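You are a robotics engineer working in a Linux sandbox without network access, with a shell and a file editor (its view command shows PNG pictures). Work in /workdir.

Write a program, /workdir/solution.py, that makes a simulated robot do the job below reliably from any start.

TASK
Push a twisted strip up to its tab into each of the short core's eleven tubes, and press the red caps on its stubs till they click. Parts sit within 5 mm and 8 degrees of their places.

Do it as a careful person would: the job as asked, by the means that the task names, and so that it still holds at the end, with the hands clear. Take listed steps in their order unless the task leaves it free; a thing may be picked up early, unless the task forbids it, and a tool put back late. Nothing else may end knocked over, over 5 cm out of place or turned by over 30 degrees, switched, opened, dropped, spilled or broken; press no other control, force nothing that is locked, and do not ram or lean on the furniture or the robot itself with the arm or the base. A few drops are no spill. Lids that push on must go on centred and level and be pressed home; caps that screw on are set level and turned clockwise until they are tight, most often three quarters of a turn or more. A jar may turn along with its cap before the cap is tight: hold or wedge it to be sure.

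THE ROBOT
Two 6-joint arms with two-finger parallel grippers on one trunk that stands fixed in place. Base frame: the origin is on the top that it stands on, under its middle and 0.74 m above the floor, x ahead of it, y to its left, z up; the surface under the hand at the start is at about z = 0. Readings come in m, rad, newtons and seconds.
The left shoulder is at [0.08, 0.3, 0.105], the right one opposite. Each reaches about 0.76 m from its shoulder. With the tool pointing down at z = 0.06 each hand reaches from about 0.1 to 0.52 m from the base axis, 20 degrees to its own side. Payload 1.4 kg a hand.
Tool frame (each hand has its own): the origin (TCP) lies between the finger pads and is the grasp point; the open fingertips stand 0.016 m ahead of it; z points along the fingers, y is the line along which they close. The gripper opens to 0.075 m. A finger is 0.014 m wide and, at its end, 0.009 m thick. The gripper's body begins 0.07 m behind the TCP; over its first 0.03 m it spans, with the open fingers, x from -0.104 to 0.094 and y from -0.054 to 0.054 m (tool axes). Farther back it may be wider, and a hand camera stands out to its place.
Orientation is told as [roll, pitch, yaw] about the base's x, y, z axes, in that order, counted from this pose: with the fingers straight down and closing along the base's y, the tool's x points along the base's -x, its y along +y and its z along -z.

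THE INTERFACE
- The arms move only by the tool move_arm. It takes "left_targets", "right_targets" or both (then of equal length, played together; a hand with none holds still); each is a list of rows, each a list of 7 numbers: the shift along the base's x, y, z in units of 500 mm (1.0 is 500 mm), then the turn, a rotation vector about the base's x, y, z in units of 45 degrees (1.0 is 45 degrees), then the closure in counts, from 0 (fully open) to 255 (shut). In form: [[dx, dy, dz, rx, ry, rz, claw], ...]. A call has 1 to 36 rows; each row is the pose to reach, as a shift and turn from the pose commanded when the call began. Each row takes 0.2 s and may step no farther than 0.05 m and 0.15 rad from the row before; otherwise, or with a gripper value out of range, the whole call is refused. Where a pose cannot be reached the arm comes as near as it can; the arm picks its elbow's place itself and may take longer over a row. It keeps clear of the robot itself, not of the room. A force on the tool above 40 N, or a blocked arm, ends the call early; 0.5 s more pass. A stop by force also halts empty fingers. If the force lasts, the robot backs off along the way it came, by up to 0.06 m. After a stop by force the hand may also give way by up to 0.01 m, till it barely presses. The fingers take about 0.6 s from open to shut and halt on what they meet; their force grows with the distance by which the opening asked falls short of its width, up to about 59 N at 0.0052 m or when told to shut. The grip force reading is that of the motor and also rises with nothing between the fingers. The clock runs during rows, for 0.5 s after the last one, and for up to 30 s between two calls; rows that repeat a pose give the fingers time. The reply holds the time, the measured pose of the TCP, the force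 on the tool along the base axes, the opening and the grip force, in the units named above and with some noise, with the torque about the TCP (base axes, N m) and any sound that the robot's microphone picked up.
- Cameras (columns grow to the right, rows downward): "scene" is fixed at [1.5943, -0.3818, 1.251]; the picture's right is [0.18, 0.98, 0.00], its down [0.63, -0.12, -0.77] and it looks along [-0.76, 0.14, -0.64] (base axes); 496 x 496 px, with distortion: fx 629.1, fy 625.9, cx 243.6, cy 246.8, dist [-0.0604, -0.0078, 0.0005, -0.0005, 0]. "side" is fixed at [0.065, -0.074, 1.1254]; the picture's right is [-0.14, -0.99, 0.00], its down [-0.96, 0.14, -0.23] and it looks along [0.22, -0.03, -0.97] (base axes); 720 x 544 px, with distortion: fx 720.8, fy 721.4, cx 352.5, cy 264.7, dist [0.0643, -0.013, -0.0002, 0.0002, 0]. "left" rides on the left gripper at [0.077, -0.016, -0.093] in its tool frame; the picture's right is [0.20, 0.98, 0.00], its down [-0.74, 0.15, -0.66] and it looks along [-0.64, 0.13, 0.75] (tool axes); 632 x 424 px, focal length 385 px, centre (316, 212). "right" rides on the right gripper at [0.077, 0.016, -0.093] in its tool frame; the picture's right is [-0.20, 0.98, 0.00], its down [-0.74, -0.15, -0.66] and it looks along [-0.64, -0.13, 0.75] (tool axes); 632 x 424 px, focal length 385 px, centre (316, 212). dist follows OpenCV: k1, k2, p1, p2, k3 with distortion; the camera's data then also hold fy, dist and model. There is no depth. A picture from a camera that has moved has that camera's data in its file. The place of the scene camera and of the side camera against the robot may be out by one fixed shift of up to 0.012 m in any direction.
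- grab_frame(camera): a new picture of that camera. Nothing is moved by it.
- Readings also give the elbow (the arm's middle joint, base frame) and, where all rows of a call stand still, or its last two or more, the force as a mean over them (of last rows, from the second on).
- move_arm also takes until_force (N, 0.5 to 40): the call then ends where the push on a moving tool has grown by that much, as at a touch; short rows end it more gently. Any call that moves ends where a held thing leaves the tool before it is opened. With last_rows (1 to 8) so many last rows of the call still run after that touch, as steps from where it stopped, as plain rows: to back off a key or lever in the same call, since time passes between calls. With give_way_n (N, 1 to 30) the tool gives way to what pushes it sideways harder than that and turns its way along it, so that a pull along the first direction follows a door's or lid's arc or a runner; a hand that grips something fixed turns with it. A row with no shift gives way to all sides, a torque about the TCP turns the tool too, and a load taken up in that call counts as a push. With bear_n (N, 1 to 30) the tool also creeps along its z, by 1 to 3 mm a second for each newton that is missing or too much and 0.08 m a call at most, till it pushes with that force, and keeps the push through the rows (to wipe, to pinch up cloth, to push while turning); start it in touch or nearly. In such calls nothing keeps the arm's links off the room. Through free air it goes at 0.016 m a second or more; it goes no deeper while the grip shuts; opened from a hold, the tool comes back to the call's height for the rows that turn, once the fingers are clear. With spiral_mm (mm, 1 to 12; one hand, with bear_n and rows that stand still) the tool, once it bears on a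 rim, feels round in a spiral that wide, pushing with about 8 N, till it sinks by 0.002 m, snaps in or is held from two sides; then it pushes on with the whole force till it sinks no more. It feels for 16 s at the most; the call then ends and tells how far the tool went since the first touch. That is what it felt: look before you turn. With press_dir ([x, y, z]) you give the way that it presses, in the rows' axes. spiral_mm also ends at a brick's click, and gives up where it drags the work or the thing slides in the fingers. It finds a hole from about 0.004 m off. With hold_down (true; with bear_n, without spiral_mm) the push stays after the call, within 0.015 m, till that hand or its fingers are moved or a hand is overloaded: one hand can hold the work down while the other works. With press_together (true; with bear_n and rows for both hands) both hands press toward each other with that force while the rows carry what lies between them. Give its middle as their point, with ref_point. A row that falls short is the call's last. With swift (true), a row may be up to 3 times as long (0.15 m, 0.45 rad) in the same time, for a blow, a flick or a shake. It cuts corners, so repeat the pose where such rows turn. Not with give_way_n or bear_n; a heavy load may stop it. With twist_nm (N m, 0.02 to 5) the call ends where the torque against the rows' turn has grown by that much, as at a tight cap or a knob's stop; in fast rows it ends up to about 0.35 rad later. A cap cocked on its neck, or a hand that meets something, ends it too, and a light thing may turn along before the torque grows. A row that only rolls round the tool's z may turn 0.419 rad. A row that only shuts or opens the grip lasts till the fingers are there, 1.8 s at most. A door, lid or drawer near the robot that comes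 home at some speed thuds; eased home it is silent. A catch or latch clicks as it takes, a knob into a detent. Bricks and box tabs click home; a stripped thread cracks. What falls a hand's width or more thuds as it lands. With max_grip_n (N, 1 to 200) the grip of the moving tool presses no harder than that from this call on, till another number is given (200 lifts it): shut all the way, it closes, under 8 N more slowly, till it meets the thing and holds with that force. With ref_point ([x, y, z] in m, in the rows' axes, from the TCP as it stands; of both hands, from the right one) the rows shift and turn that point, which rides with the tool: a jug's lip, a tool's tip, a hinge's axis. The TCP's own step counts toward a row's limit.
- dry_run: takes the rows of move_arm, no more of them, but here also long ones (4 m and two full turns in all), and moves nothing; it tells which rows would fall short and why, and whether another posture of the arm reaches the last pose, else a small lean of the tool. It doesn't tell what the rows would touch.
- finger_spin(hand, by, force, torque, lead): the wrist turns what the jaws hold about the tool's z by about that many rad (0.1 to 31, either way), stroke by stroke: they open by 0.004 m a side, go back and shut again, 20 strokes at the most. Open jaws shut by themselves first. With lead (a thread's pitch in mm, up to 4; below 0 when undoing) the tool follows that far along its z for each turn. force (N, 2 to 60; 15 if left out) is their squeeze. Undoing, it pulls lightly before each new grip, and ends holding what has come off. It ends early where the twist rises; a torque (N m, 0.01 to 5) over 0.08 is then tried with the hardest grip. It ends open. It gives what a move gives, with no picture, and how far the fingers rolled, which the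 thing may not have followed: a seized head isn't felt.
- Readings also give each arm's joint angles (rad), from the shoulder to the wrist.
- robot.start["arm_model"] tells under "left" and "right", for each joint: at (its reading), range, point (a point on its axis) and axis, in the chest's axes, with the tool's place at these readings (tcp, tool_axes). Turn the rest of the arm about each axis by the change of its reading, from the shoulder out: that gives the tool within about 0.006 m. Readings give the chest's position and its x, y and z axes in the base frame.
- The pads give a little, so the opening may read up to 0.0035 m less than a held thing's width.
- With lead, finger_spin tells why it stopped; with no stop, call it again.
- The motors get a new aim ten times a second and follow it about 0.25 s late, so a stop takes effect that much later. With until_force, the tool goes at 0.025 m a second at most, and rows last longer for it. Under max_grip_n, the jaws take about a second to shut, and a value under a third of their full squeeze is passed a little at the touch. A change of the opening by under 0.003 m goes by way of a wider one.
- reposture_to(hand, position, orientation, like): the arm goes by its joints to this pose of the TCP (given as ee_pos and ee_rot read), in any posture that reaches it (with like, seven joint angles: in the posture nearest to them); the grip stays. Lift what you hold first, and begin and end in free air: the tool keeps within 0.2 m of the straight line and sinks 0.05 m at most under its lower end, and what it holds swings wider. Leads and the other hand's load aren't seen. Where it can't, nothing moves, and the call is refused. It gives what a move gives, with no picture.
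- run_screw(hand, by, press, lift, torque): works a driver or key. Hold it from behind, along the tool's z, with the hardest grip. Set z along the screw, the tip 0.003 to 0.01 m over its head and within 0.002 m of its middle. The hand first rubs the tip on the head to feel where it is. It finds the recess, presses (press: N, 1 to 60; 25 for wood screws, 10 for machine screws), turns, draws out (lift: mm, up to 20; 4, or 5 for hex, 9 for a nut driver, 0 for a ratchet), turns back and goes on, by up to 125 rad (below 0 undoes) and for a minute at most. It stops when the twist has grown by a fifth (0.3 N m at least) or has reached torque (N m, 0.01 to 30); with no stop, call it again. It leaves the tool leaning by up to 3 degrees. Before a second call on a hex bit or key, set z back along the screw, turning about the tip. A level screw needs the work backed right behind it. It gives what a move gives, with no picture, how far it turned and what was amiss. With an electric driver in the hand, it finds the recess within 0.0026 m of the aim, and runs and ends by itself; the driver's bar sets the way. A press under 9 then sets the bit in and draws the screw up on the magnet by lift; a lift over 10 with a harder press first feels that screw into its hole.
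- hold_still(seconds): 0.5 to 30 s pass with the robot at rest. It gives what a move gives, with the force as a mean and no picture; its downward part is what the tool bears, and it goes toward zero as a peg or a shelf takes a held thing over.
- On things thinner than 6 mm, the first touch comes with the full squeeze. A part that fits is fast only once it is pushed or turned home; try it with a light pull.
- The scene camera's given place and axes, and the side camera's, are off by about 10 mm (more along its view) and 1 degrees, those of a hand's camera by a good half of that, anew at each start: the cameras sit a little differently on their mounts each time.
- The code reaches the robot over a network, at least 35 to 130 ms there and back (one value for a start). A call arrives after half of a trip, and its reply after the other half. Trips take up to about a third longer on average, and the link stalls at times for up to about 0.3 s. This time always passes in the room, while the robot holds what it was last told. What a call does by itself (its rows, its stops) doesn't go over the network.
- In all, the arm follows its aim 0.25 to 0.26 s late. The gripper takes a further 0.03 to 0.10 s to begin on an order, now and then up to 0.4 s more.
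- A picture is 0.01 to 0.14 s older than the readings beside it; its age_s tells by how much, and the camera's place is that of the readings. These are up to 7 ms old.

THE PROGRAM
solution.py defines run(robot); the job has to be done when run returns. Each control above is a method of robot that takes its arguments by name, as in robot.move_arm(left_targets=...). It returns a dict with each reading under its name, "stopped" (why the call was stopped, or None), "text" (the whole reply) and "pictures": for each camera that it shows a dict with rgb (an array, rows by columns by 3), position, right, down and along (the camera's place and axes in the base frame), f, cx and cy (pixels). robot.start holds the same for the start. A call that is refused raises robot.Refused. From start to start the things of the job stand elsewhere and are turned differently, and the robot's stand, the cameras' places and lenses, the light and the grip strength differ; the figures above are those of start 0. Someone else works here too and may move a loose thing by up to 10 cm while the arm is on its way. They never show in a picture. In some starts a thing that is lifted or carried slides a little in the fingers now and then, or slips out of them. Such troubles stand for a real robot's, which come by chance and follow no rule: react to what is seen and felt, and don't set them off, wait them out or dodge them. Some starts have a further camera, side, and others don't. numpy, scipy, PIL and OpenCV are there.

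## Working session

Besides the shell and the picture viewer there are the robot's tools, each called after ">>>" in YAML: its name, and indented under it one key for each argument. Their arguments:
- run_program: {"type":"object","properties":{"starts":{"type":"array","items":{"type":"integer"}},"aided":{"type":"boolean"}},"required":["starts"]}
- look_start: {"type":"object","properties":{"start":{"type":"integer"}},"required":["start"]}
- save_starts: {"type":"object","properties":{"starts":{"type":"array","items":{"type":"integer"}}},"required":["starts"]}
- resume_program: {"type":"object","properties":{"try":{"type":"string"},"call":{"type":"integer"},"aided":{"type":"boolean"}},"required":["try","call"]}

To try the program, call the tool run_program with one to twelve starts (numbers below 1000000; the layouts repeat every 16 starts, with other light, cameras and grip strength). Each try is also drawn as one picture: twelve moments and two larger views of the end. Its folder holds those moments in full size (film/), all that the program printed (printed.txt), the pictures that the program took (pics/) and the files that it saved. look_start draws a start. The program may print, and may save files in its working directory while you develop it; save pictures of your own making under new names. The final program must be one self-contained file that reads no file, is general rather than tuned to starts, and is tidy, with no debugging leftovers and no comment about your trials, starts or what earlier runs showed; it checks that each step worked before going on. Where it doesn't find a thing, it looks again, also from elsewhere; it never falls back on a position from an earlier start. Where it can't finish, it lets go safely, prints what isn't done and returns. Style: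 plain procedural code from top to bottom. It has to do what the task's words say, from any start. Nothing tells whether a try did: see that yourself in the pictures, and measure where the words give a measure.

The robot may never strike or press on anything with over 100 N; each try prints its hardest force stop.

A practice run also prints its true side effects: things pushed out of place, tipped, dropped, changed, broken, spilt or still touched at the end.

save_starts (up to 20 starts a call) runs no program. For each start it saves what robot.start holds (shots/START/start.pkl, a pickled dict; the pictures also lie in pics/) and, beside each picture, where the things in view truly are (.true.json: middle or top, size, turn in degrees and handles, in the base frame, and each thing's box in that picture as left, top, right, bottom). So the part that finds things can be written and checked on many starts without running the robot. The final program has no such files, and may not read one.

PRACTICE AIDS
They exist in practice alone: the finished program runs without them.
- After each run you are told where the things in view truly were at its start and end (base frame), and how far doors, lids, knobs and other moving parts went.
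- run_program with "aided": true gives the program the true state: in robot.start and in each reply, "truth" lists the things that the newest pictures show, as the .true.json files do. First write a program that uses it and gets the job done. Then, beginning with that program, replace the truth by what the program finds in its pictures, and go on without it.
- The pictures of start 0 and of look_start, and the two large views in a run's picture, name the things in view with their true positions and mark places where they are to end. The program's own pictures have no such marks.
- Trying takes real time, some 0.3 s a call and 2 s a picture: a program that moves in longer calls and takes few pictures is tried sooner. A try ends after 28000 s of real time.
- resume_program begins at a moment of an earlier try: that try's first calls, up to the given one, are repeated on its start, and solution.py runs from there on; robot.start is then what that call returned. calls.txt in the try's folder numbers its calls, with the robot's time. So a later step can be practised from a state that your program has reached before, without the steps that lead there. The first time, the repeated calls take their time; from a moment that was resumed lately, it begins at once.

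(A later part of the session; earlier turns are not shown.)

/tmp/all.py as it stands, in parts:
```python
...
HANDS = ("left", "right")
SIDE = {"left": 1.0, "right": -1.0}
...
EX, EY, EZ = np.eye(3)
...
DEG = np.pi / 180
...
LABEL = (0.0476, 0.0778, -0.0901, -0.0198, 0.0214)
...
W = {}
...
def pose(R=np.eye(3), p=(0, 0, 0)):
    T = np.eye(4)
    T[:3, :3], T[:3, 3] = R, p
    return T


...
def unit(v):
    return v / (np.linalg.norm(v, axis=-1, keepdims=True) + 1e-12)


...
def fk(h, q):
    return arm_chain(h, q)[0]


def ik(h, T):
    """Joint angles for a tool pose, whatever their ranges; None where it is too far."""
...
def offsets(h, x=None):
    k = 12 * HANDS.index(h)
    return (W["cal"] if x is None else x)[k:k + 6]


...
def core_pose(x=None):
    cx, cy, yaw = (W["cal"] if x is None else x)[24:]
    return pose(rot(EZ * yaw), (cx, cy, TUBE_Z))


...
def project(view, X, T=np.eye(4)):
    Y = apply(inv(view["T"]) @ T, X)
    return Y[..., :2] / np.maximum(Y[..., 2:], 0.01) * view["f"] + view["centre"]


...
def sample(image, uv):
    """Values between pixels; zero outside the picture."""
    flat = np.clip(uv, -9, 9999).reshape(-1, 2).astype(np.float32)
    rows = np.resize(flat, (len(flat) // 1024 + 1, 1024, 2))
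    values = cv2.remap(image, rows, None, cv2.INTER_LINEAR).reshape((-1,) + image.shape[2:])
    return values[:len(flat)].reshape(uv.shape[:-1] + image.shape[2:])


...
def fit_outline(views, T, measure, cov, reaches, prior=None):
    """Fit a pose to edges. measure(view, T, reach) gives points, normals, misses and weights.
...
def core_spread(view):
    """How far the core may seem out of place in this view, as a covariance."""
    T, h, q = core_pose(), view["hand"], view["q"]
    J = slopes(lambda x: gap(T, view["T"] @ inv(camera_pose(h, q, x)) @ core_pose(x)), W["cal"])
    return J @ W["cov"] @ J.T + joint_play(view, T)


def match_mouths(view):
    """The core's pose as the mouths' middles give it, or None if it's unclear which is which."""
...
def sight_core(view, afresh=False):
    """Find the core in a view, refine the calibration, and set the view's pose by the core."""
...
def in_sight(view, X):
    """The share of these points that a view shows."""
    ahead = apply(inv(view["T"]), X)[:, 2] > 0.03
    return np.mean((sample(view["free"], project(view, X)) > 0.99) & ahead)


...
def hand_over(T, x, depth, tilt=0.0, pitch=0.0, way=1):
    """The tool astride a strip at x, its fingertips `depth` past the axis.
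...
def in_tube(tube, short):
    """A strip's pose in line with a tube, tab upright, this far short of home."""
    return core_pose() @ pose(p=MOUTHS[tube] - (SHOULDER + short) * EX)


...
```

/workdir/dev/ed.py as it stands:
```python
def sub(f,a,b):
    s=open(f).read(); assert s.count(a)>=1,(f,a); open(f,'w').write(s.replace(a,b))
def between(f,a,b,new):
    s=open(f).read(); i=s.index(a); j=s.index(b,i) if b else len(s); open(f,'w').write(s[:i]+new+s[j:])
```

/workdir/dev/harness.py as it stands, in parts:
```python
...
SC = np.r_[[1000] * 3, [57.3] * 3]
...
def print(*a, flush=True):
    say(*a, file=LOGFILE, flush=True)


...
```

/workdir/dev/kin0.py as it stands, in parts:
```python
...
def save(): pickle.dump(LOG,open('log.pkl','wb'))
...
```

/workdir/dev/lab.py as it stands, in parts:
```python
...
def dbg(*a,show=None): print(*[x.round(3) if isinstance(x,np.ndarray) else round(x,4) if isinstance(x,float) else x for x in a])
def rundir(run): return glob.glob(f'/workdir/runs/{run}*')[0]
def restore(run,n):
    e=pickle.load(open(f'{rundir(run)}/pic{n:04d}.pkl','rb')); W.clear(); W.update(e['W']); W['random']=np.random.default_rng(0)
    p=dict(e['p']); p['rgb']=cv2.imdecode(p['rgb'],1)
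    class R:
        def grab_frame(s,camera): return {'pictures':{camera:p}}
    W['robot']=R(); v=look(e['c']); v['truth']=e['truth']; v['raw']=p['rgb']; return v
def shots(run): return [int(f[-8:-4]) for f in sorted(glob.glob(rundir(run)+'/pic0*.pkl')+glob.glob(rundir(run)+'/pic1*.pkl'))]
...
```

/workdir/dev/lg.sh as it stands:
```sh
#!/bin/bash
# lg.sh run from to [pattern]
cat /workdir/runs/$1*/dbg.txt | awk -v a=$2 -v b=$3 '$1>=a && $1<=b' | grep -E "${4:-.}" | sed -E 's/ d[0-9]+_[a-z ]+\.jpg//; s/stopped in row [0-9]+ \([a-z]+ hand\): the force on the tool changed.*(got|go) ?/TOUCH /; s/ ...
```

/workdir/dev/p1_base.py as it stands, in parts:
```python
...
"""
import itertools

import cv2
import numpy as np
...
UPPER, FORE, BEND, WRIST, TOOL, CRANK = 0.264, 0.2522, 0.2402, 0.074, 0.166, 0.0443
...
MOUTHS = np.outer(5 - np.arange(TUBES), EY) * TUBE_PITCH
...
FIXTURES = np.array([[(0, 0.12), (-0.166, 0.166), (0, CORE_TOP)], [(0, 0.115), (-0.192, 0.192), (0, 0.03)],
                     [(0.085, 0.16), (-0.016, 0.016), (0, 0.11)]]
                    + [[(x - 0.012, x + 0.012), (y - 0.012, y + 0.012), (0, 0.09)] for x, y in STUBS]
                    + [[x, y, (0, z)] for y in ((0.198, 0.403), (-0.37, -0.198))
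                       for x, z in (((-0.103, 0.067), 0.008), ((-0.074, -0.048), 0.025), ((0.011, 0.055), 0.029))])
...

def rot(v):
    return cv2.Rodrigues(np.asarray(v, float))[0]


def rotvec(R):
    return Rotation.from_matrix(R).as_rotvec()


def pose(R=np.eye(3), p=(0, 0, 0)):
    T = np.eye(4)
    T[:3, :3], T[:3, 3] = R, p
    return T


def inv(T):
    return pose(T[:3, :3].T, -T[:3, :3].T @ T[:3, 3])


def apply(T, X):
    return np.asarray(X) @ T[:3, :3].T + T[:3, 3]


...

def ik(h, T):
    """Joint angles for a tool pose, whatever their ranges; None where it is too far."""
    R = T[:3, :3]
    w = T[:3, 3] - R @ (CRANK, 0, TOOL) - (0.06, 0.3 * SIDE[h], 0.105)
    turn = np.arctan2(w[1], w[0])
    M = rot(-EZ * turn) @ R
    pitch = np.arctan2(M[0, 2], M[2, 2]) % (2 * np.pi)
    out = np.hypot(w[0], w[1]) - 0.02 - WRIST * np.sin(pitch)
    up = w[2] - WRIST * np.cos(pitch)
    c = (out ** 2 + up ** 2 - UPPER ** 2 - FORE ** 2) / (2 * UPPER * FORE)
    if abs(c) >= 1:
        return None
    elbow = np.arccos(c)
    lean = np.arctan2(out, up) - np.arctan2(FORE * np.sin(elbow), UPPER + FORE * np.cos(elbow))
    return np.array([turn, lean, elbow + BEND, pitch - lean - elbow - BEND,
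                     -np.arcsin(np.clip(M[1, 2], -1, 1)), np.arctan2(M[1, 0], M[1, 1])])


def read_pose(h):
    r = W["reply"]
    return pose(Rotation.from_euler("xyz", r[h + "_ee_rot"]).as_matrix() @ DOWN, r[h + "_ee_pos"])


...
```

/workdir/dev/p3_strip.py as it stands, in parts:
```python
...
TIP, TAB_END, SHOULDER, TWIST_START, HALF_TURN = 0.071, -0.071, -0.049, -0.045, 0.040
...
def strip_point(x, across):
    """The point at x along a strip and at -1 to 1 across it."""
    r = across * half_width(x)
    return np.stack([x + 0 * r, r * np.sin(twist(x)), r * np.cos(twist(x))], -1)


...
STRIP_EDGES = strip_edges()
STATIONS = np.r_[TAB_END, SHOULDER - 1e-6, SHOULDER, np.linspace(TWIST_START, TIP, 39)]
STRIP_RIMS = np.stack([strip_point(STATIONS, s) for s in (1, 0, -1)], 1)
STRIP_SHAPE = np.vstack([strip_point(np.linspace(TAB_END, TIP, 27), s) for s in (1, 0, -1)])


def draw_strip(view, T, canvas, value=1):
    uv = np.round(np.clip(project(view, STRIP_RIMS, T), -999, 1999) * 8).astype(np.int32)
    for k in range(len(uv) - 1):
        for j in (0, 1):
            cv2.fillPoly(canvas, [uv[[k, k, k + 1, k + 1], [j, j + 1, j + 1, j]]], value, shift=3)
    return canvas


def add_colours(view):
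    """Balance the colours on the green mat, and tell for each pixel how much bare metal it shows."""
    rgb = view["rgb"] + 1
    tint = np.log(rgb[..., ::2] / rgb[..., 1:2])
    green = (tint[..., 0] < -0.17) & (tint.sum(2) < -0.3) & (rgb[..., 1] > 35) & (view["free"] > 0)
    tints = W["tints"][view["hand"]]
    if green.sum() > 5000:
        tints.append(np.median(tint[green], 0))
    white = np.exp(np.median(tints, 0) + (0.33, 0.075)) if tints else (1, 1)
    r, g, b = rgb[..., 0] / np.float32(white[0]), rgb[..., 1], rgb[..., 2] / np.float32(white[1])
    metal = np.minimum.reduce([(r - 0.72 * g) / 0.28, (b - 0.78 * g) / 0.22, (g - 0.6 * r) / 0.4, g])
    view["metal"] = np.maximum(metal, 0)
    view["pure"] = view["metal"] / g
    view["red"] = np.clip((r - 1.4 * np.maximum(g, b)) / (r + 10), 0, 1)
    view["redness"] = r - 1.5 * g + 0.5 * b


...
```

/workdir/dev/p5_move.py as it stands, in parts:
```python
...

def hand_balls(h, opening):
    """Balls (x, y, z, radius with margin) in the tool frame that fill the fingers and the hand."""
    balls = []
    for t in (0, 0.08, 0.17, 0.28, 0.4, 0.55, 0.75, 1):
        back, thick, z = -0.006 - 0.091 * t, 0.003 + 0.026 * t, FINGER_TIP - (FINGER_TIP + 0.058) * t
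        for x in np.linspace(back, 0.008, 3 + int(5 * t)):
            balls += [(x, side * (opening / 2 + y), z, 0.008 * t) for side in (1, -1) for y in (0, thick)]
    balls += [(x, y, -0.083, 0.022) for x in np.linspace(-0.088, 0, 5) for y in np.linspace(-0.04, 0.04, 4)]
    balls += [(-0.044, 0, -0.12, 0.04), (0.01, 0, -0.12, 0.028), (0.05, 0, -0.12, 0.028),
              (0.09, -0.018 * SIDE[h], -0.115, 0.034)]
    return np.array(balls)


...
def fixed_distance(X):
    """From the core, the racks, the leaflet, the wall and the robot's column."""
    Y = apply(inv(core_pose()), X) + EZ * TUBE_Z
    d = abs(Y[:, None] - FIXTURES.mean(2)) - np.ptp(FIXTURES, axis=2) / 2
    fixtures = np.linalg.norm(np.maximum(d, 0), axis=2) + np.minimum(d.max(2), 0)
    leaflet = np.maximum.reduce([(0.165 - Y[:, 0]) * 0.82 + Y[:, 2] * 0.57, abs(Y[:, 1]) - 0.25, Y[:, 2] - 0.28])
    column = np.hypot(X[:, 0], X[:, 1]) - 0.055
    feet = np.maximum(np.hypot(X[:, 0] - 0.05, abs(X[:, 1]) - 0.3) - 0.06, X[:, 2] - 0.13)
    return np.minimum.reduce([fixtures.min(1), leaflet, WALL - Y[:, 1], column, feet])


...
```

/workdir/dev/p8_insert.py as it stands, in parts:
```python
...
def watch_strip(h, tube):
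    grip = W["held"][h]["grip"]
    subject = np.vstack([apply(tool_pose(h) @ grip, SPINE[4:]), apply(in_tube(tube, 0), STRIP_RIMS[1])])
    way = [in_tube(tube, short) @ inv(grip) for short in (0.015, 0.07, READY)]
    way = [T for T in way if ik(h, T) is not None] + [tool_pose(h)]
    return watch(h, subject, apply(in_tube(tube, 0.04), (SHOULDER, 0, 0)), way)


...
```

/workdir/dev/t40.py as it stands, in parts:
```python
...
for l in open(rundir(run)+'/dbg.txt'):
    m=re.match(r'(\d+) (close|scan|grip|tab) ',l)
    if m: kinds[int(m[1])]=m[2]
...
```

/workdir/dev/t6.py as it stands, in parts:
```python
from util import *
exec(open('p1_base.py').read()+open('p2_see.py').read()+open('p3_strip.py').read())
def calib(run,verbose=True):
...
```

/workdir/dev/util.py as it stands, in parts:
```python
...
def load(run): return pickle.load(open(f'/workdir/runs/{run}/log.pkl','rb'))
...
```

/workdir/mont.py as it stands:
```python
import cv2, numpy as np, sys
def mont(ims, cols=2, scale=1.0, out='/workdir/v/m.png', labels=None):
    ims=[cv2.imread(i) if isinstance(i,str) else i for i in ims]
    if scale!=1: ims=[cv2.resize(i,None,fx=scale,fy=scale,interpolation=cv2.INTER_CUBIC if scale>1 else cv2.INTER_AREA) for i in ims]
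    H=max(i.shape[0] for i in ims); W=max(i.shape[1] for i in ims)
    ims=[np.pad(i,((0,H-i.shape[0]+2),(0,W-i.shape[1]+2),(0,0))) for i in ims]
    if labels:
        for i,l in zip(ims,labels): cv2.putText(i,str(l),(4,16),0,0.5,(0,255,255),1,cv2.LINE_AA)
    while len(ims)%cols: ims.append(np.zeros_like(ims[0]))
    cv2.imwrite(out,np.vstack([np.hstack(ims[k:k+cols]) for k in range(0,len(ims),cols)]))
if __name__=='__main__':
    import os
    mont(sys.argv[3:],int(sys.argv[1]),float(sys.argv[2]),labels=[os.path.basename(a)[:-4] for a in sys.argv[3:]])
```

View /workdir/v/m.png

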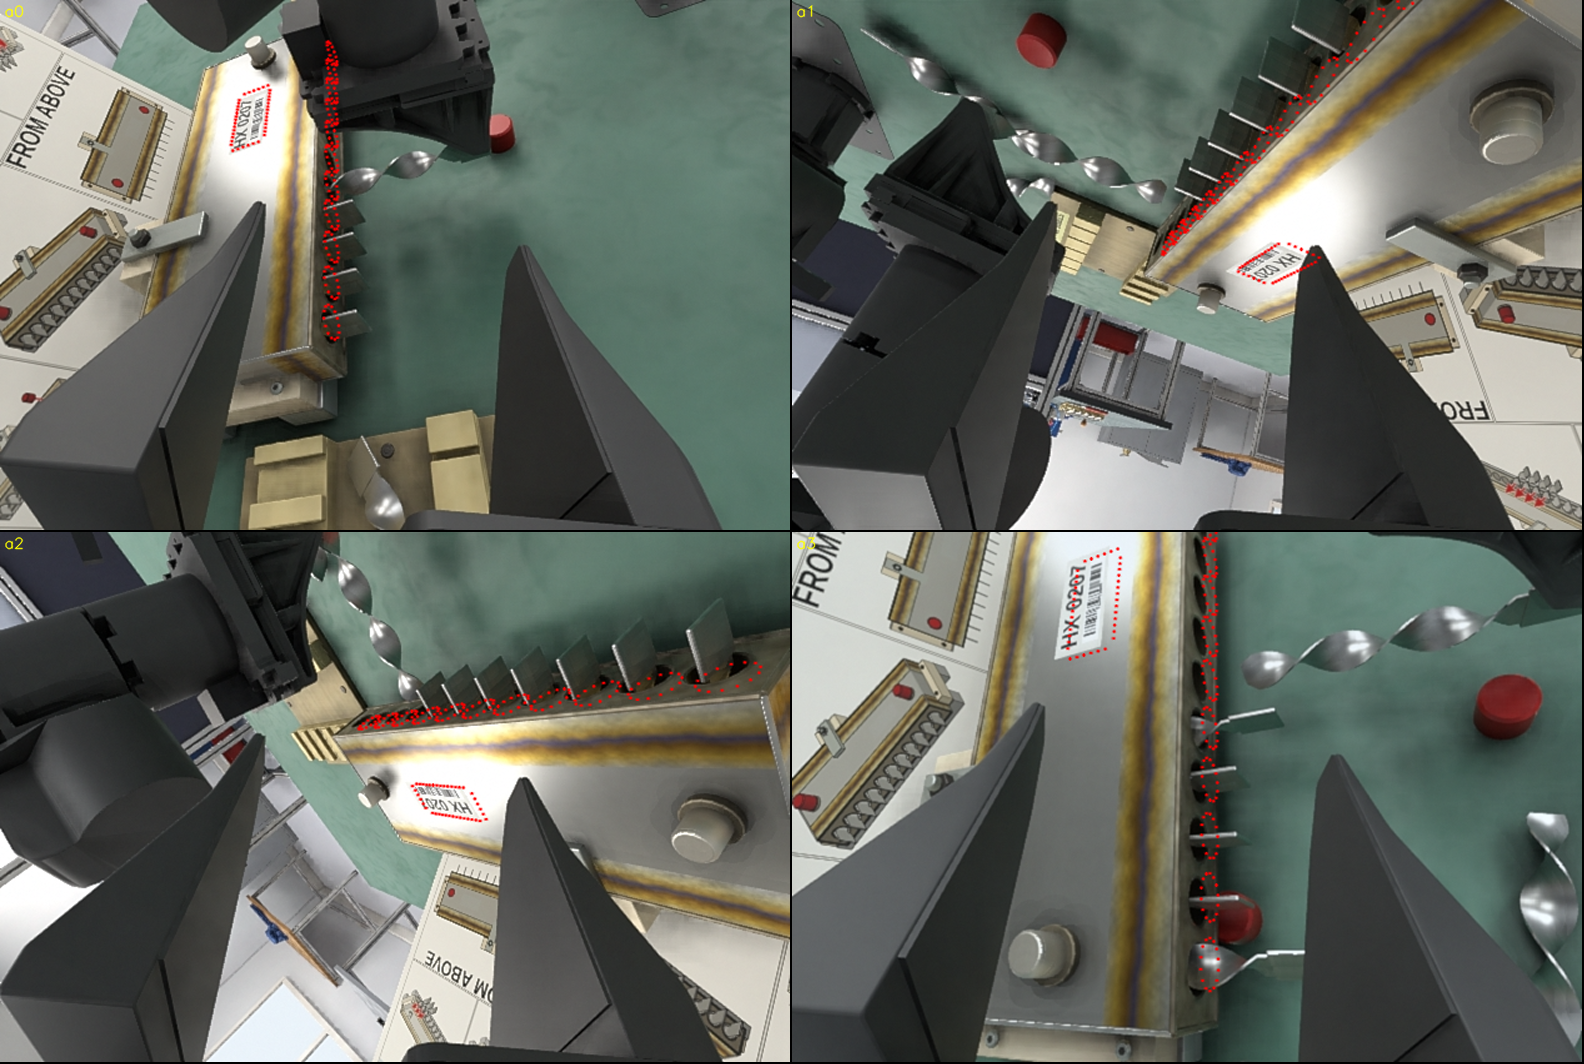

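```bash
cd /workdir/dev; cat > t43.py <<'E'
from lab import *
import re
run=sys.argv[1]
kinds={}
for l in open(rundir(run)+'/dbg.txt'):
    m=re.match(r'(\d+) (close|scan|grip|tab) ',l)
    if m: kinds[int(m[1])]=m[2]
ns=shots(run); last=None
for n in ns:
    e=pickle.load(open(f'{rundir(run)}/pic{n:04d}.pkl','rb')); W.clear(); W.update(e['W'])
    if last is not None and abs(last[1]-W['cal']).max()>1e-9:
        h=last[2]; T=hand_over(pose(p=(0.22,0.2*SIDE[h],0.01)),0,0,pitch=0.2); 
        q=ik(h,T); a=fk(h,q+offsets(h,last[1])); b=fk(h,q+offsets(h))
        d=(b-a)[:3,3]*1000
        if np.linalg.norm(d)>1.0: print(last[0],kinds.get(last[0],'cal'),h[0],d.round(1),(offsets(h)/DEG).round(1),(W['cal'][12*HANDS.index(h)+6:][:6]*SC).round(1),(W['cal'][24:]*[1000,1000,57.3]).round(1))
    last=n,W['cal'].copy(),e['c']
print([ (offsets(h)/DEG).round(1) for h in HANDS])
E
python t43.py 017_start21; python t43.py 017_start17;  W=150 ./lg.sh 017_start21 0 700 '^[0-9]+ (down|tab) ' | head -50
```

```text
7 cal l [7.  1.  1.7] [-0.  -0.4 -0.1 -1.1 -1.3  1. ] [ 0.7 -1.   3.5 -0.1 -0.1  0. ] [310.2  99.6  -0.6]
9 cal l [ 5.6 -5.6 -2.9] [-0.   1.4 -0.6 -2.8 -0.7  0.6] [ 3.4 -1.1 -1.3 -0.4  0.5  0.4] [314.6  96.   -0. ]
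11 cal l [0.1 0.1 3.5] [-0.1  1.1 -1.3 -1.8 -1.   0.2] [-2.1 -0.5  6.1  0.2  0.5  0.5] [319.6  93.7   0.1]
17 cal l [ 0.5 -0.8  0.6] [-0.1  1.2 -1.6 -1.6 -1.   0.5] [-1.1 -0.3  6.   0.3  0.5  0.5] [319.6  94.   -0.2]
23 cal r [9.9 2.7 2.3] [-0.2 -0.5 -0.1 -2.2  0.2 -2.5] [-4.  -0.8  5.3 -0.1  0.2  0. ] [319.1  93.7  -0.3]
27 cal r [-0.9 -0.6 -3.5] [-0.1 -0.9  1.  -3.3  0.2 -2.4] [-5.2 -0.9  2.6 -0.1  0.1 -0. ] [318.8  92.5  -0.4]
29 cal r [ 1.6  0.8 -0.3] [-0.1 -0.2  0.5 -3.4  0.2 -2.6] [-6.7 -1.   0.1 -0.2  0.2  0.1] [318.6  91.8  -0.5]
31 cal r [-0.5  0.5  1.3] [-0.1 -0.4  0.3 -3.1 -0.  -2.7] [-7.5 -0.7  2.6 -0.3 -0.   0. ] [319.3  93.   -0.3]
33 cal r [0.7 0.7 0.3] [-0.  -0.1  0.1 -3.1 -0.1 -2.8] [-7.1  0.3  3.6 -0.2 -0.1 -0. ] [320.2  93.9  -0. ]
[array([-0. ,  0.8, -1.3, -1.5, -1.1,  0.4]), array([ 0. , -0. , -0.1, -2.9, -0.2, -3. ])]
5 cal l [-5.6  3.7 -1.9] [-0.   0.4  0.2  1.3 -0.2 -0.5] [-0.8  1.  -3.   0.1  0.1  0.1] [ 362.1 -107.9    0. ]
11 cal l [-7.6  1.2  2. ] [-0.1 -1.   0.7  2.8  0.9 -0.1] [-2.3 -1.3 -4.7 -0.8  0.5  0.5] [ 348.2 -108.2   -0.8]
13 cal l [ 9.1 -3.6  1. ] [ 0.1  1.  -1.   2.2  0.6 -0. ] [-3.3 -5.6 -6.2 -0.8  0.1  0.3] [ 356.4 -112.2   -0.3]
15 cal l [-1.9  1.4 -1.6] [ 0.2  0.7 -0.4  2.   0.6 -0.1] [-2.3 -4.7 -6.4 -0.7  0.1  0.2] [ 356.7 -109.5   -0. ]
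19 cal r [ 3.8 -0.4 -0.9] [ 0.2 -0.3  0.5 -1.5  0.5 -2.3] [-1.4 -4.7  3.2 -0.1  0.1 -0.2] [ 357.6 -109.1    0.2]
23 cal r [-1.  -1.8 -0.1] [ 0.  -0.3  0.4 -0.9  0.8 -1.7] [ 0.1 -5.   1.2 -0.3  0.1 -0.1] [ 354.2 -111.1   -0.3]
26 cal r [3.1 4.  1.1] [ 0.3  0.9 -0.7 -1.   0.3 -2.4] [-0.5 -5.2  4.5 -0.1  0.2 -0.1] [ 359.3 -107.6    0.4]
30 cal r [-0.4 -0.1  1.8] [ 0.3  0.8 -0.9 -0.7  0.2 -2.7] [-1.1 -6.7  7.  -0.2  0.2 -0.2] [ 361.1 -106.     0.7]
68 grip r [-1.7 -1.4 -2.8] [ 0.2  0.4 -0.2 -1.2  0.2 -2.7] [-2.1 -5.6  5.7 -0.3  0.2 -0.2] [ 360.6 -107.2    0.6]
71 grip r [-0.6 -0.5 -0.6] [ 0.2  0.3  0.1 -1.3  0.3 -2.7] [-2.4 -5.2  5.4 -0.3  0.2 -0.1] [ 360.4 -107.7    0.6]
[array([ 0.9,  0.5,  0. ,  1.9,  0.1, -0.2]), array([ 0.8,  0.4, -0.2, -1.1,  0.5, -2.6])]
61 down 1.377 [0.45,0.627,0.0] [-7.9, 3.9, 14.3] 
69 down 1.258 [1.6,0.9,0.0] [-5.1, -0.4, 13.9] 
78 down 4.474 [-1.2,-1.6,-0.4] [-0.2, -7.5, 29.2] 
108 tab True 0.6038 [-6.9,0.9,-1.4,5.3,0.0,-0.0] [(0.335, 0.043, 167)]
120 tab True 0.579 [-0.6,-2.1,-1.5,0.2,-0.0,0.0] [(0.328, 0.043, 163)]
126 down 2.886 [0.007,-0.244,0.0] [-1.7, 0.9, 15.5] 
148 tab True 0.8282 [-0.2,0.2,-1.4,-14.0,-0.0,-0.0] [(0.359, 0.042, 15)]
160 tab True 0.7865 [-0.3,0.9,-1.4,0.8,-0.0,-0.0] [(0.359, 0.043, 1)]
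171 down 2.395 [-0.419,0.093,0.009] [0.4, -0.8, 5.6] 
198 tab True 0.9172 [-4.1,1.0,-1.4,-4.2,-0.0,-0.1] [(0.355, 0.043, 4)]
207 tab True 0.7555 [-0.2,1.3,-1.4,-4.3,-0.0,-0.0] [(0.359, 0.043, 5)]
214 down 4.109 [-1.2,0.4,-0.6] [-6.0, 0.9, 13.9] 
223 down 6.403 [3.9,1.5,0.0] [-9.5, -1.0, 20.1] 
241 down 1.202 [-0.398,0.394,-0.08] [-2.3, 0.8, 10.2] 
248 down 3.355 [-1.2,1.7,0.0] [-4.4, -0.6, 22.7] 
256 down 3.132 [-1.5,1.0,-0.4] [-6.1, 1.7, 21.0] 
264 down 3.394 [-2.4,0.5,0.0] [1.9, 0.0, 22.3] 
275 down 4.473 [-1.5,-1.7,-0.2] [-6.1, 1.1, 29.6] 
300 tab True 0.8163 [-0.2,0.6,-1.4,-13.7,-0.0,0.0] [(0.359, 0.042, 165)]
312 tab True 0.7424 [0.4,0.0,-1.3,10.1,0.0,-0.1] [(0.359, 0.042, 169)]
323 tab True 0.8446 [0.1,0.1,-1.4,-0.2,-0.0,-0.0] [(0.359, 0.043, 180)]
332 down 0.9383 [-0.559,-0.728,-0.338] [-4.5, -2.3, 14.2] 
341 down 1.986 [-2.1,-0.9,0.0] [5.3, -5.9, 23.1] 
351 down 5.027 [-0.259,0.606,-0.08] [0.4, 3.5, 14.1] 
362 down 6.44 [1.5,-3.2,0.0] [-3.1, 3.4, 22.8] 
372 down 2.564 [1.2,0.7,0.2] [-2.3, 1.1, 9.5] 
380 down 6.087 [6.6,6.4,0.0] [-5.2, -4.8, 21.6] 
396 down 3.725 [-0.342,-0.698,-0.007] [1.4, 0.6, 22.9] 
402 down 1.795 [0.149,0.281,0.0] [-2.2, -1.3, 13.8] 
411 down 4.896 [0.209,0.474,0.104] [-9.1, -2.4, 22.2] 
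434 tab True 0.6718 [0.9,2.2,-1.4,7.1,0.0,-0.1] [(0.342, 0.043, 177)]
447 tab True 0.5845 [0.4,2.0,-1.3,5.3,0.0,-0.0] [(0.341, 0.043, 176)]
460 tab True 0.6536 [0.0,1.2,-1.4,6.8,0.0,-0.0] [(0.341, 0.043, 176)]
471 tab True 0.7029 [-0.1,2.1,-1.4,7.3,0.0,-0.1] [(0.341, 0.043, 178)]
483 tab True 0.4626 [1.0,-2.4,-1.6,39.1,-0.0,0.1] [(0.341, 0.043, 170)]
485 tab True 0.6766 [-1.2,1.7,-1.4,-0.8,-0.0,-0.1] [(0.341, 0.043, 170)]
491 down 0.4255 [-0.114,0.603,-0.001] [1.0, 0.8, 1.2] 
543 down 1.441 [0.813,-0.315,-0.04] [-0.6, -0.3, 9.2] 
567 tab True 0.7835 [-16.4,0.7,-1.5,-14.6,-0.0,-0.0] [(0.342, 0.042, 15)]
575 tab True 0.8273 [-0.4,0.8,-1.5,-14.2,-0.0,-0.0] [(0.359, 0.042, 15)]
587 tab True 0.7121 [0.7,-0.5,-1.4,8.5,0.0,-0.1] [(0.359, 0.042, 9)]
598 tab True 0.8916 [-0.1,0.5,-1.4,-0.2,-0.0,0.0] [(0.359, 0.043, 0)]
604 down 3.299 [0.4,1.1,0.2] [-0.6, -2.2, 14.1] 
628 down 2.139 [-0.81,-0.161,0.091] [1.6, -1.0, 8.2] 
```

```bash
cd /workdir/dev; cat > t44.py <<'E'
from lab import *
k=0
for run,ns in (('017_start17',(11,13,26,175)),('017_start21',(9,17,29,421))):
    for n in ns:
        v=restore(run,n)
        if not (sight_core(v,afresh=True) or sight_core(v)): print('no',run,n); continue
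        x,y=np.meshgrid(np.arange(0.14,-0.02,-0.0005),np.arange(0.19,-0.19,-0.0005),indexing='ij')
        X=np.dstack([x,y,0*x+LABEL[4]])
        im=sample(v['raw'].astype(np.float32),project(v,X,core_pose()))[:,:,::-1].astype(np.uint8).copy()
        for xx in (0,0.12): 
            r=int(round((0.14-xx)/0.0005)); im[r,::6]=(0,0,255)
        for yy in (0.166,-0.166):
            c=int(round((0.19-yy)/0.0005)); im[::6,c]=(0,0,255)
        cv2.imwrite(f'/tmp/b{k}.png',im); k+=1
E
python t44.py; python ../mont.py 2 1 /tmp/b[0-7].png
```

```text
(no output)
```

View /workdir/v/m.png

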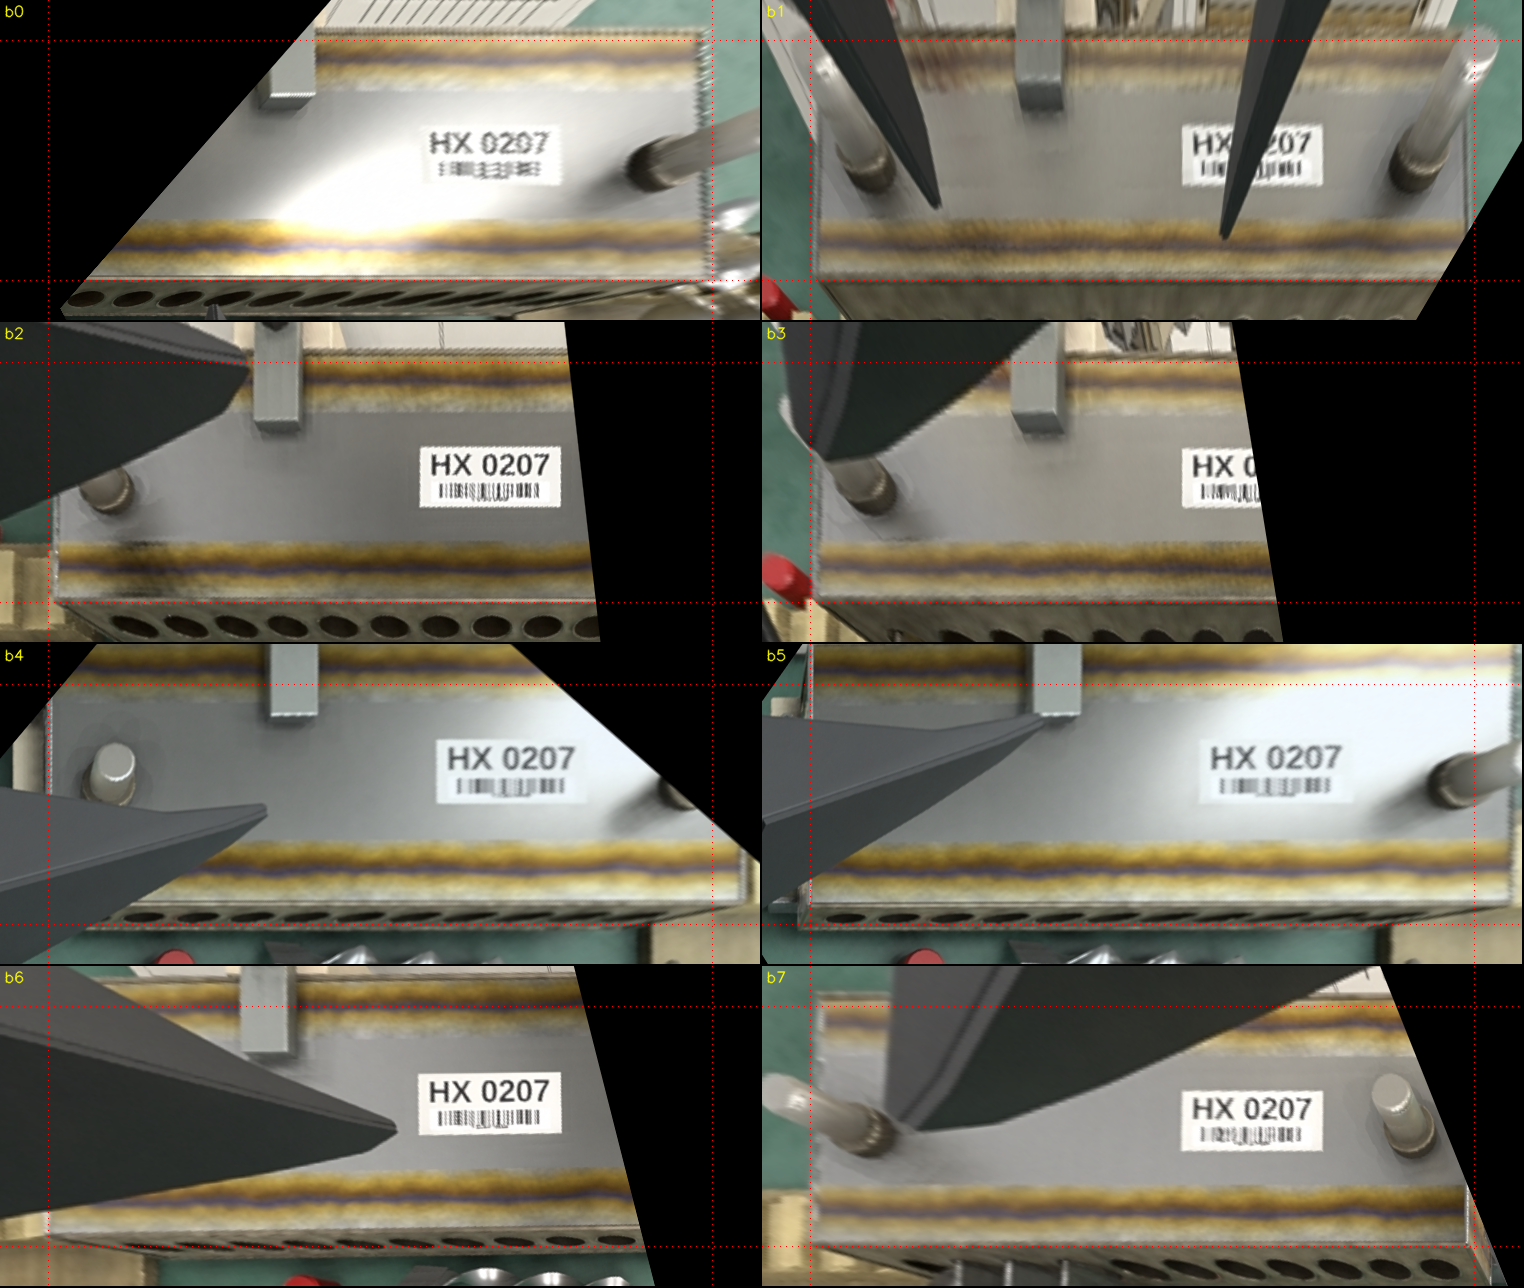

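```bash
cd /workdir/dev; python - <<'E'
from ed import *
sub('p1_base.py','''def rot(v):
    return cv2.Rodrigues(np.asarray(v, float))[0]


def rotvec(R):
    return Rotation.from_matrix(R).as_rotvec()


def pose(R=np.eye(3), p=(0, 0, 0)):
    T = np.eye(4)
    T[:3, :3], T[:3, 3] = R, p
    return T
''','''def rot(v):
    x, y, z = map(float, v)
    angle = math.hypot(x, y, z) + 1e-30
    x, y, z, c, s, k = x / angle, y / angle, z / angle, math.cos(angle), math.sin(angle), 1 - math.cos(angle)
    return np.array([(c + x * x * k, x * y * k - z * s, x * z * k + y * s),
                     (x * y * k + z * s, c + y * y * k, y * z * k - x * s),
                     (x * z * k - y * s, y * z * k + x * s, c + z * z * k)])


def rotvec(R):
    axis, cosine = np.array([R[2, 1] - R[1, 2], R[0, 2] - R[2, 0], R[1, 0] - R[0, 1]]) / 2, (R.trace() - 1) / 2
    sine = math.hypot(*axis) + 1e-30
    return axis * (math.atan2(sine, cosine) / sine) if cosine > -0.99 else Rotation.from_matrix(R).as_rotvec()


def pose(R=np.eye(3), p=(0, 0, 0)):
    T = np.zeros((4, 4))
    T[:3, :3], T[:3, 3], T[3, 3] = R, p, 1
    return T
''')
sub('p1_base.py','import itertools\n','import itertools\nimport math\n')
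between('p1_base.py','def ik(h, T):','def read_pose','''def ik(h, T):
    """Joint angles for a tool pose, whatever their ranges; None where it is too far."""
    x, y, z = (T[:3] @ (-CRANK, 0, -TOOL, 1) - (0.06, 0.3 * SIDE[h], 0.105)).tolist()
    turn = math.atan2(y, x)
    M = rot((0, 0, -turn)) @ T[:3, :3]
    pitch = math.atan2(M[0, 2], M[2, 2]) % (2 * np.pi)
    out, up = math.hypot(x, y) - 0.02 - WRIST * math.sin(pitch), z - WRIST * math.cos(pitch)
    c = (out ** 2 + up ** 2 - UPPER ** 2 - FORE ** 2) / (2 * UPPER * FORE)
    if abs(c) >= 1:
        return None
    elbow = math.acos(c)
    lean = math.atan2(out, up) - math.atan2(FORE * math.sin(elbow), UPPER + FORE * c)
    return np.array([turn, lean, elbow + BEND, pitch - lean - elbow - BEND,
                     math.atan2(-M[1, 2], math.hypot(M[1, 0], M[1, 1])), math.atan2(M[1, 0], M[1, 1])])


''')
between('p3_strip.py','def draw_strip','def add_colours','''def draw_strip(view, T, canvas):
    uv = np.round(np.clip(project(view, HATCHING, T), -999, 1999) * 8).astype(np.int32)
    return cv2.polylines(canvas, [uv], False, 1, shift=3)


''')
sub('p3_strip.py','''STATIONS = np.r_[TAB_END, SHOULDER - 1e-6, SHOULDER, np.linspace(TWIST_START, TIP, 39)]
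STRIP_RIMS = np.stack([strip_point(STATIONS, s) for s in (1, 0, -1)], 1)
''','''HATCHING = strip_point(np.linspace(TAB_END, TIP, 700), (-1.0) ** np.arange(700))
''')
sub('p8_insert.py','apply(in_tube(tube, 0), STRIP_RIMS[1])','apply(in_tube(tube, 0), STRIP_SHAPE[4::27])')
sub('p5_move.py','def hand_balls(h, opening):','@functools.lru_cache(256)\ndef hand_balls(h, opening):')
sub('p1_base.py','import itertools\n','import functools\nimport itertools\n')
sub('p5_move.py','''    d = abs(Y[:, None] - FIXTURES.mean(2)) - np.ptp(FIXTURES, axis=2) / 2
    fixtures = np.linalg.norm(np.maximum(d, 0), axis=2) + np.minimum(d.max(2), 0)
''','''    d = np.maximum(FIXTURES[..., 0].T[..., None] - Y.T[:, None], Y.T[:, None] - FIXTURES[..., 1].T[..., None])
    fixtures = np.sqrt(np.sum(np.maximum(d, 0) ** 2, 0)) + np.minimum(d.max(0), 0)
''')
sub('p5_move.py','fixtures.min(1), leaflet','fixtures.min(0), leaflet')
E
cat ed.py; cat > t45.py <<'E'
from lab import *
import re
out=[]
for run in ('010_start4','011_start4','014_start4','015_start4','016_start4','017_start17','017_start21'):
    for n in shots(run):
        try: v=restore(run,n)
        except Exception as ex: continue
        if in_sight(v,apply(core_pose(),MOUTHS))<0.3 and n>20: continue
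        prior=inv(v['T'])@core_pose(); sp=core_spread(v); best=(0,None,None)
        for fresh in (True,False):
            g=match_mouths(v) if fresh else core_pose()
            if g is None: continue
            T,info,agree=fit_outline([v],g,measure_core,4*sp,(5,4,3,2,1.5,1.5),core_pose())
            if agree>best[0]: best=(agree,inv(v['T'])@T,info)
        if best[1] is not None: out.append(dict(run=run,n=n,agree=best[0],C=best[1],info=best[2],prior=prior))
pickle.dump(out,open('/workdir/dev/sights.pkl','wb'))
print(len(out),np.histogram([o['agree'] for o in out],np.arange(0,1.01,.1))[0])
E
time python t45.py
```

```text
def sub(f,a,b):
    s=open(f).read(); assert s.count(a)>=1,(f,a); open(f,'w').write(s.replace(a,b))
def between(f,a,b,new):
    s=open(f).read(); i=s.index(a); j=s.index(b,i) if b else len(s); open(f,'w').write(s[:i]+new+s[j:])
367 [  0   6   8  16   7   6   4   4  68 248]
real	1m34.088s
user	1m35.179s
sys	0m4.477s
```

```bash
cd /workdir/dev; cat > t46.py <<'E'
from lab import *
S=[o for o in pickle.load(open('sights.pkl','rb')) if o['agree']>0.85 and o['run'][:3] in('017','010')]
x,y=np.meshgrid(np.arange(0.14,-0.01,-0.00025),np.arange(0.18,-0.18,-0.00025),indexing='ij'); top=np.dstack([x,y,0*x+LABEL[4]])
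z,y2=np.meshgrid(np.arange(0.03,-0.05,-0.00025),np.arange(0.18,-0.18,-0.00025),indexing='ij'); face=np.dstack([0*z,y2,z])
A=[];B=[]
for o in S[::2]:
    v=restore(o['run'],o['n']); v['T']=core_pose()@inv(o['C']); eye=inv(o['C'])[:3,3]
    for L,X,n in((A,top,EZ),(B,face,-EX)):
        if unit(eye-X.mean((0,1)))@n<0.45: continue
        uv=project(v,X,core_pose()); im=sample(v['raw'].astype(np.float32),uv); im[sample(v['free'],uv)<0.99]=np.nan
        L.append(im.astype(np.float16))
print(len(A),len(B))
def med(L): return np.vstack([np.nan_to_num(np.nanmedian(np.array([a[k:k+40] for a in L],np.float32),0)) for k in range(0,len(L[0]),40)])
a,b=med(A[:45]),med(B[:45]); np.save('/tmp/top.npy',a); np.save('/tmp/face.npy',b)
im=np.vstack([a,b*1.6])[:,:,::-1].clip(0,255).astype(np.uint8).copy()
for xx in np.arange(0,0.14,0.01): cv2.putText(im,f'{xx*1000:.0f}-',(0,int((0.14-xx)/0.00025)+4),0,0.4,(0,0,255))
for zz in np.arange(-0.04,0.03,0.01): cv2.putText(im,f'{zz*1000:.0f}-',(0,len(a)+int((0.03-zz)/0.00025)+4),0,0.4,(0,0,255))
cv2.imwrite('/workdir/v/m.png',im)
E
python t46.py 2>&1 | grep -v Warn | tail -3
```

```text
62 86
```

View /workdir/v/m.png

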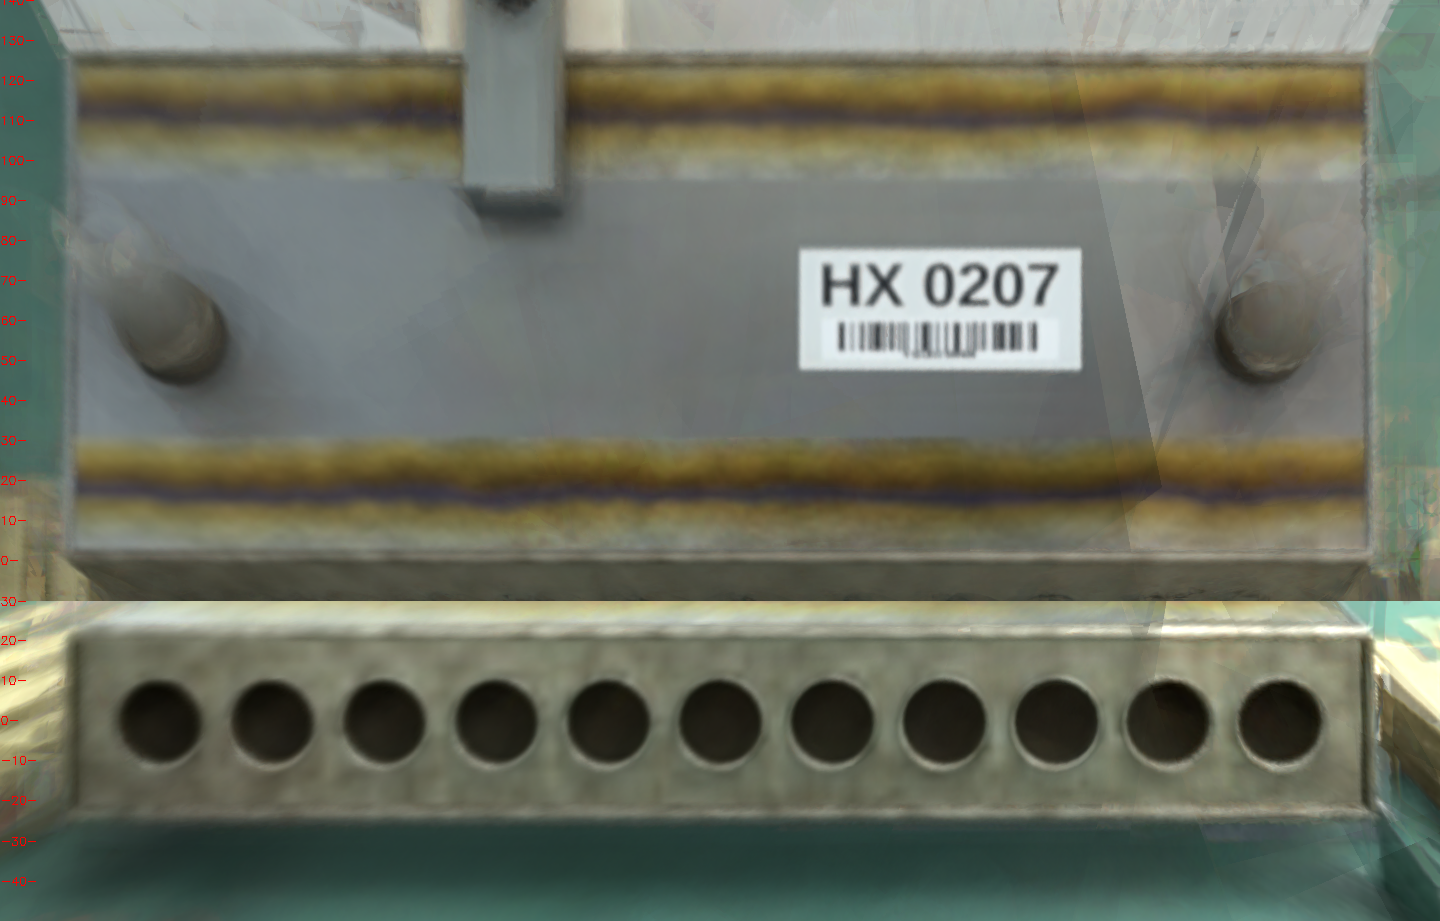

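```bash
cd /workdir/dev; python - <<'E'
import numpy as np,cv2
np.set_printoptions(precision=1,suppress=True,linewidth=200)
a=np.load('/tmp/top.npy'); Y=(a[...,0]+a[...,1])/2-a[...,2]
xs=np.arange(0.14,-0.01,-0.00025)*1000; ys=np.arange(0.18,-0.18,-0.00025)*1000
for c in (16.7,110.5):
    out=[]
    for y in np.linspace(-160,160,17):
        k=abs(ys-np.clip(y,-156,156))<4; p=cv2.GaussianBlur(Y[:,k].mean(1)[:,None],(0,0),3)[:,0]; g=-np.gradient(p)
        m=(xs>c)&(xs<c+6); hi=xs[m][g[m].argmax()]; m=(xs<c)&(xs>c-6); lo=xs[m][g[m].argmin()]
        out.append((lo,hi))
    out=np.array(out); print(out.mean(1)); print(np.diff(out).ravel())
for lo,hi in ((20,27),(114,121)):
    p=Y[(xs>lo)&(xs<hi)].mean(0); g=np.gradient(cv2.GaussianBlur(p[None],(0,0),2)[0]); print(ys[:150][g[:150].argmax()], ys[-150:][g[-150:].argmin()])
print(Y[::8,700:900].mean(1))
E
```

```text
[17.2 16.6 16.2 17.5 16.1 15.5 16.  16.9 16.6 16.5 16.9 15.2 16.7 16.1 16.4 16.7 17.7]
[4.5 3.8 4.5 4.5 3.8 4.5 4.  5.3 3.8 4.  4.8 4.5 5.  4.3 4.3 4.5 4.5]
[111.1 111.  110.4 111.7 110.5 109.9 110.2 111.1 110.9 110.7 111.5 112.5 111.1 110.9 111.4 111.4 112.2]
[4.2 5.  5.2 5.5 4.5 4.8 4.5 5.2 4.8 5.  5.5 8.  5.2 6.2 5.8 4.8 5.5]
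160.74999999999997 -160.75000000000034
160.74999999999997 -160.75000000000034
[ 4.4  3.8  3.2  2.8  2.9  3.5  6.6 15.3 26.4 41.9 59.1 62.2 53.7 36.1 14.7 12.2 34.1 50.1 47.4 37.1 25.2 14.   5.5  2.3  2.2  1.7  1.1  1.4  1.4  1.3  0.5 -0.6 -2.8 -2.6 -2.5 -2.7 -2.6 -2.7 -2.7
 -3.4 -3.1 -3.  -3.  -3.3 -3.6 -3.4 -2.4 -1.7 -1.9 -2.3 -2.2 -1.9 -1.7 -1.8 -0.2 17.7 37.2 52.9 56.5 48.8 36.  11.5  1.4 29.3 46.3 39.7 30.4 21.5 15.  14.8 14.7 12.6 12.5 12.8 11.9 10.2]
```

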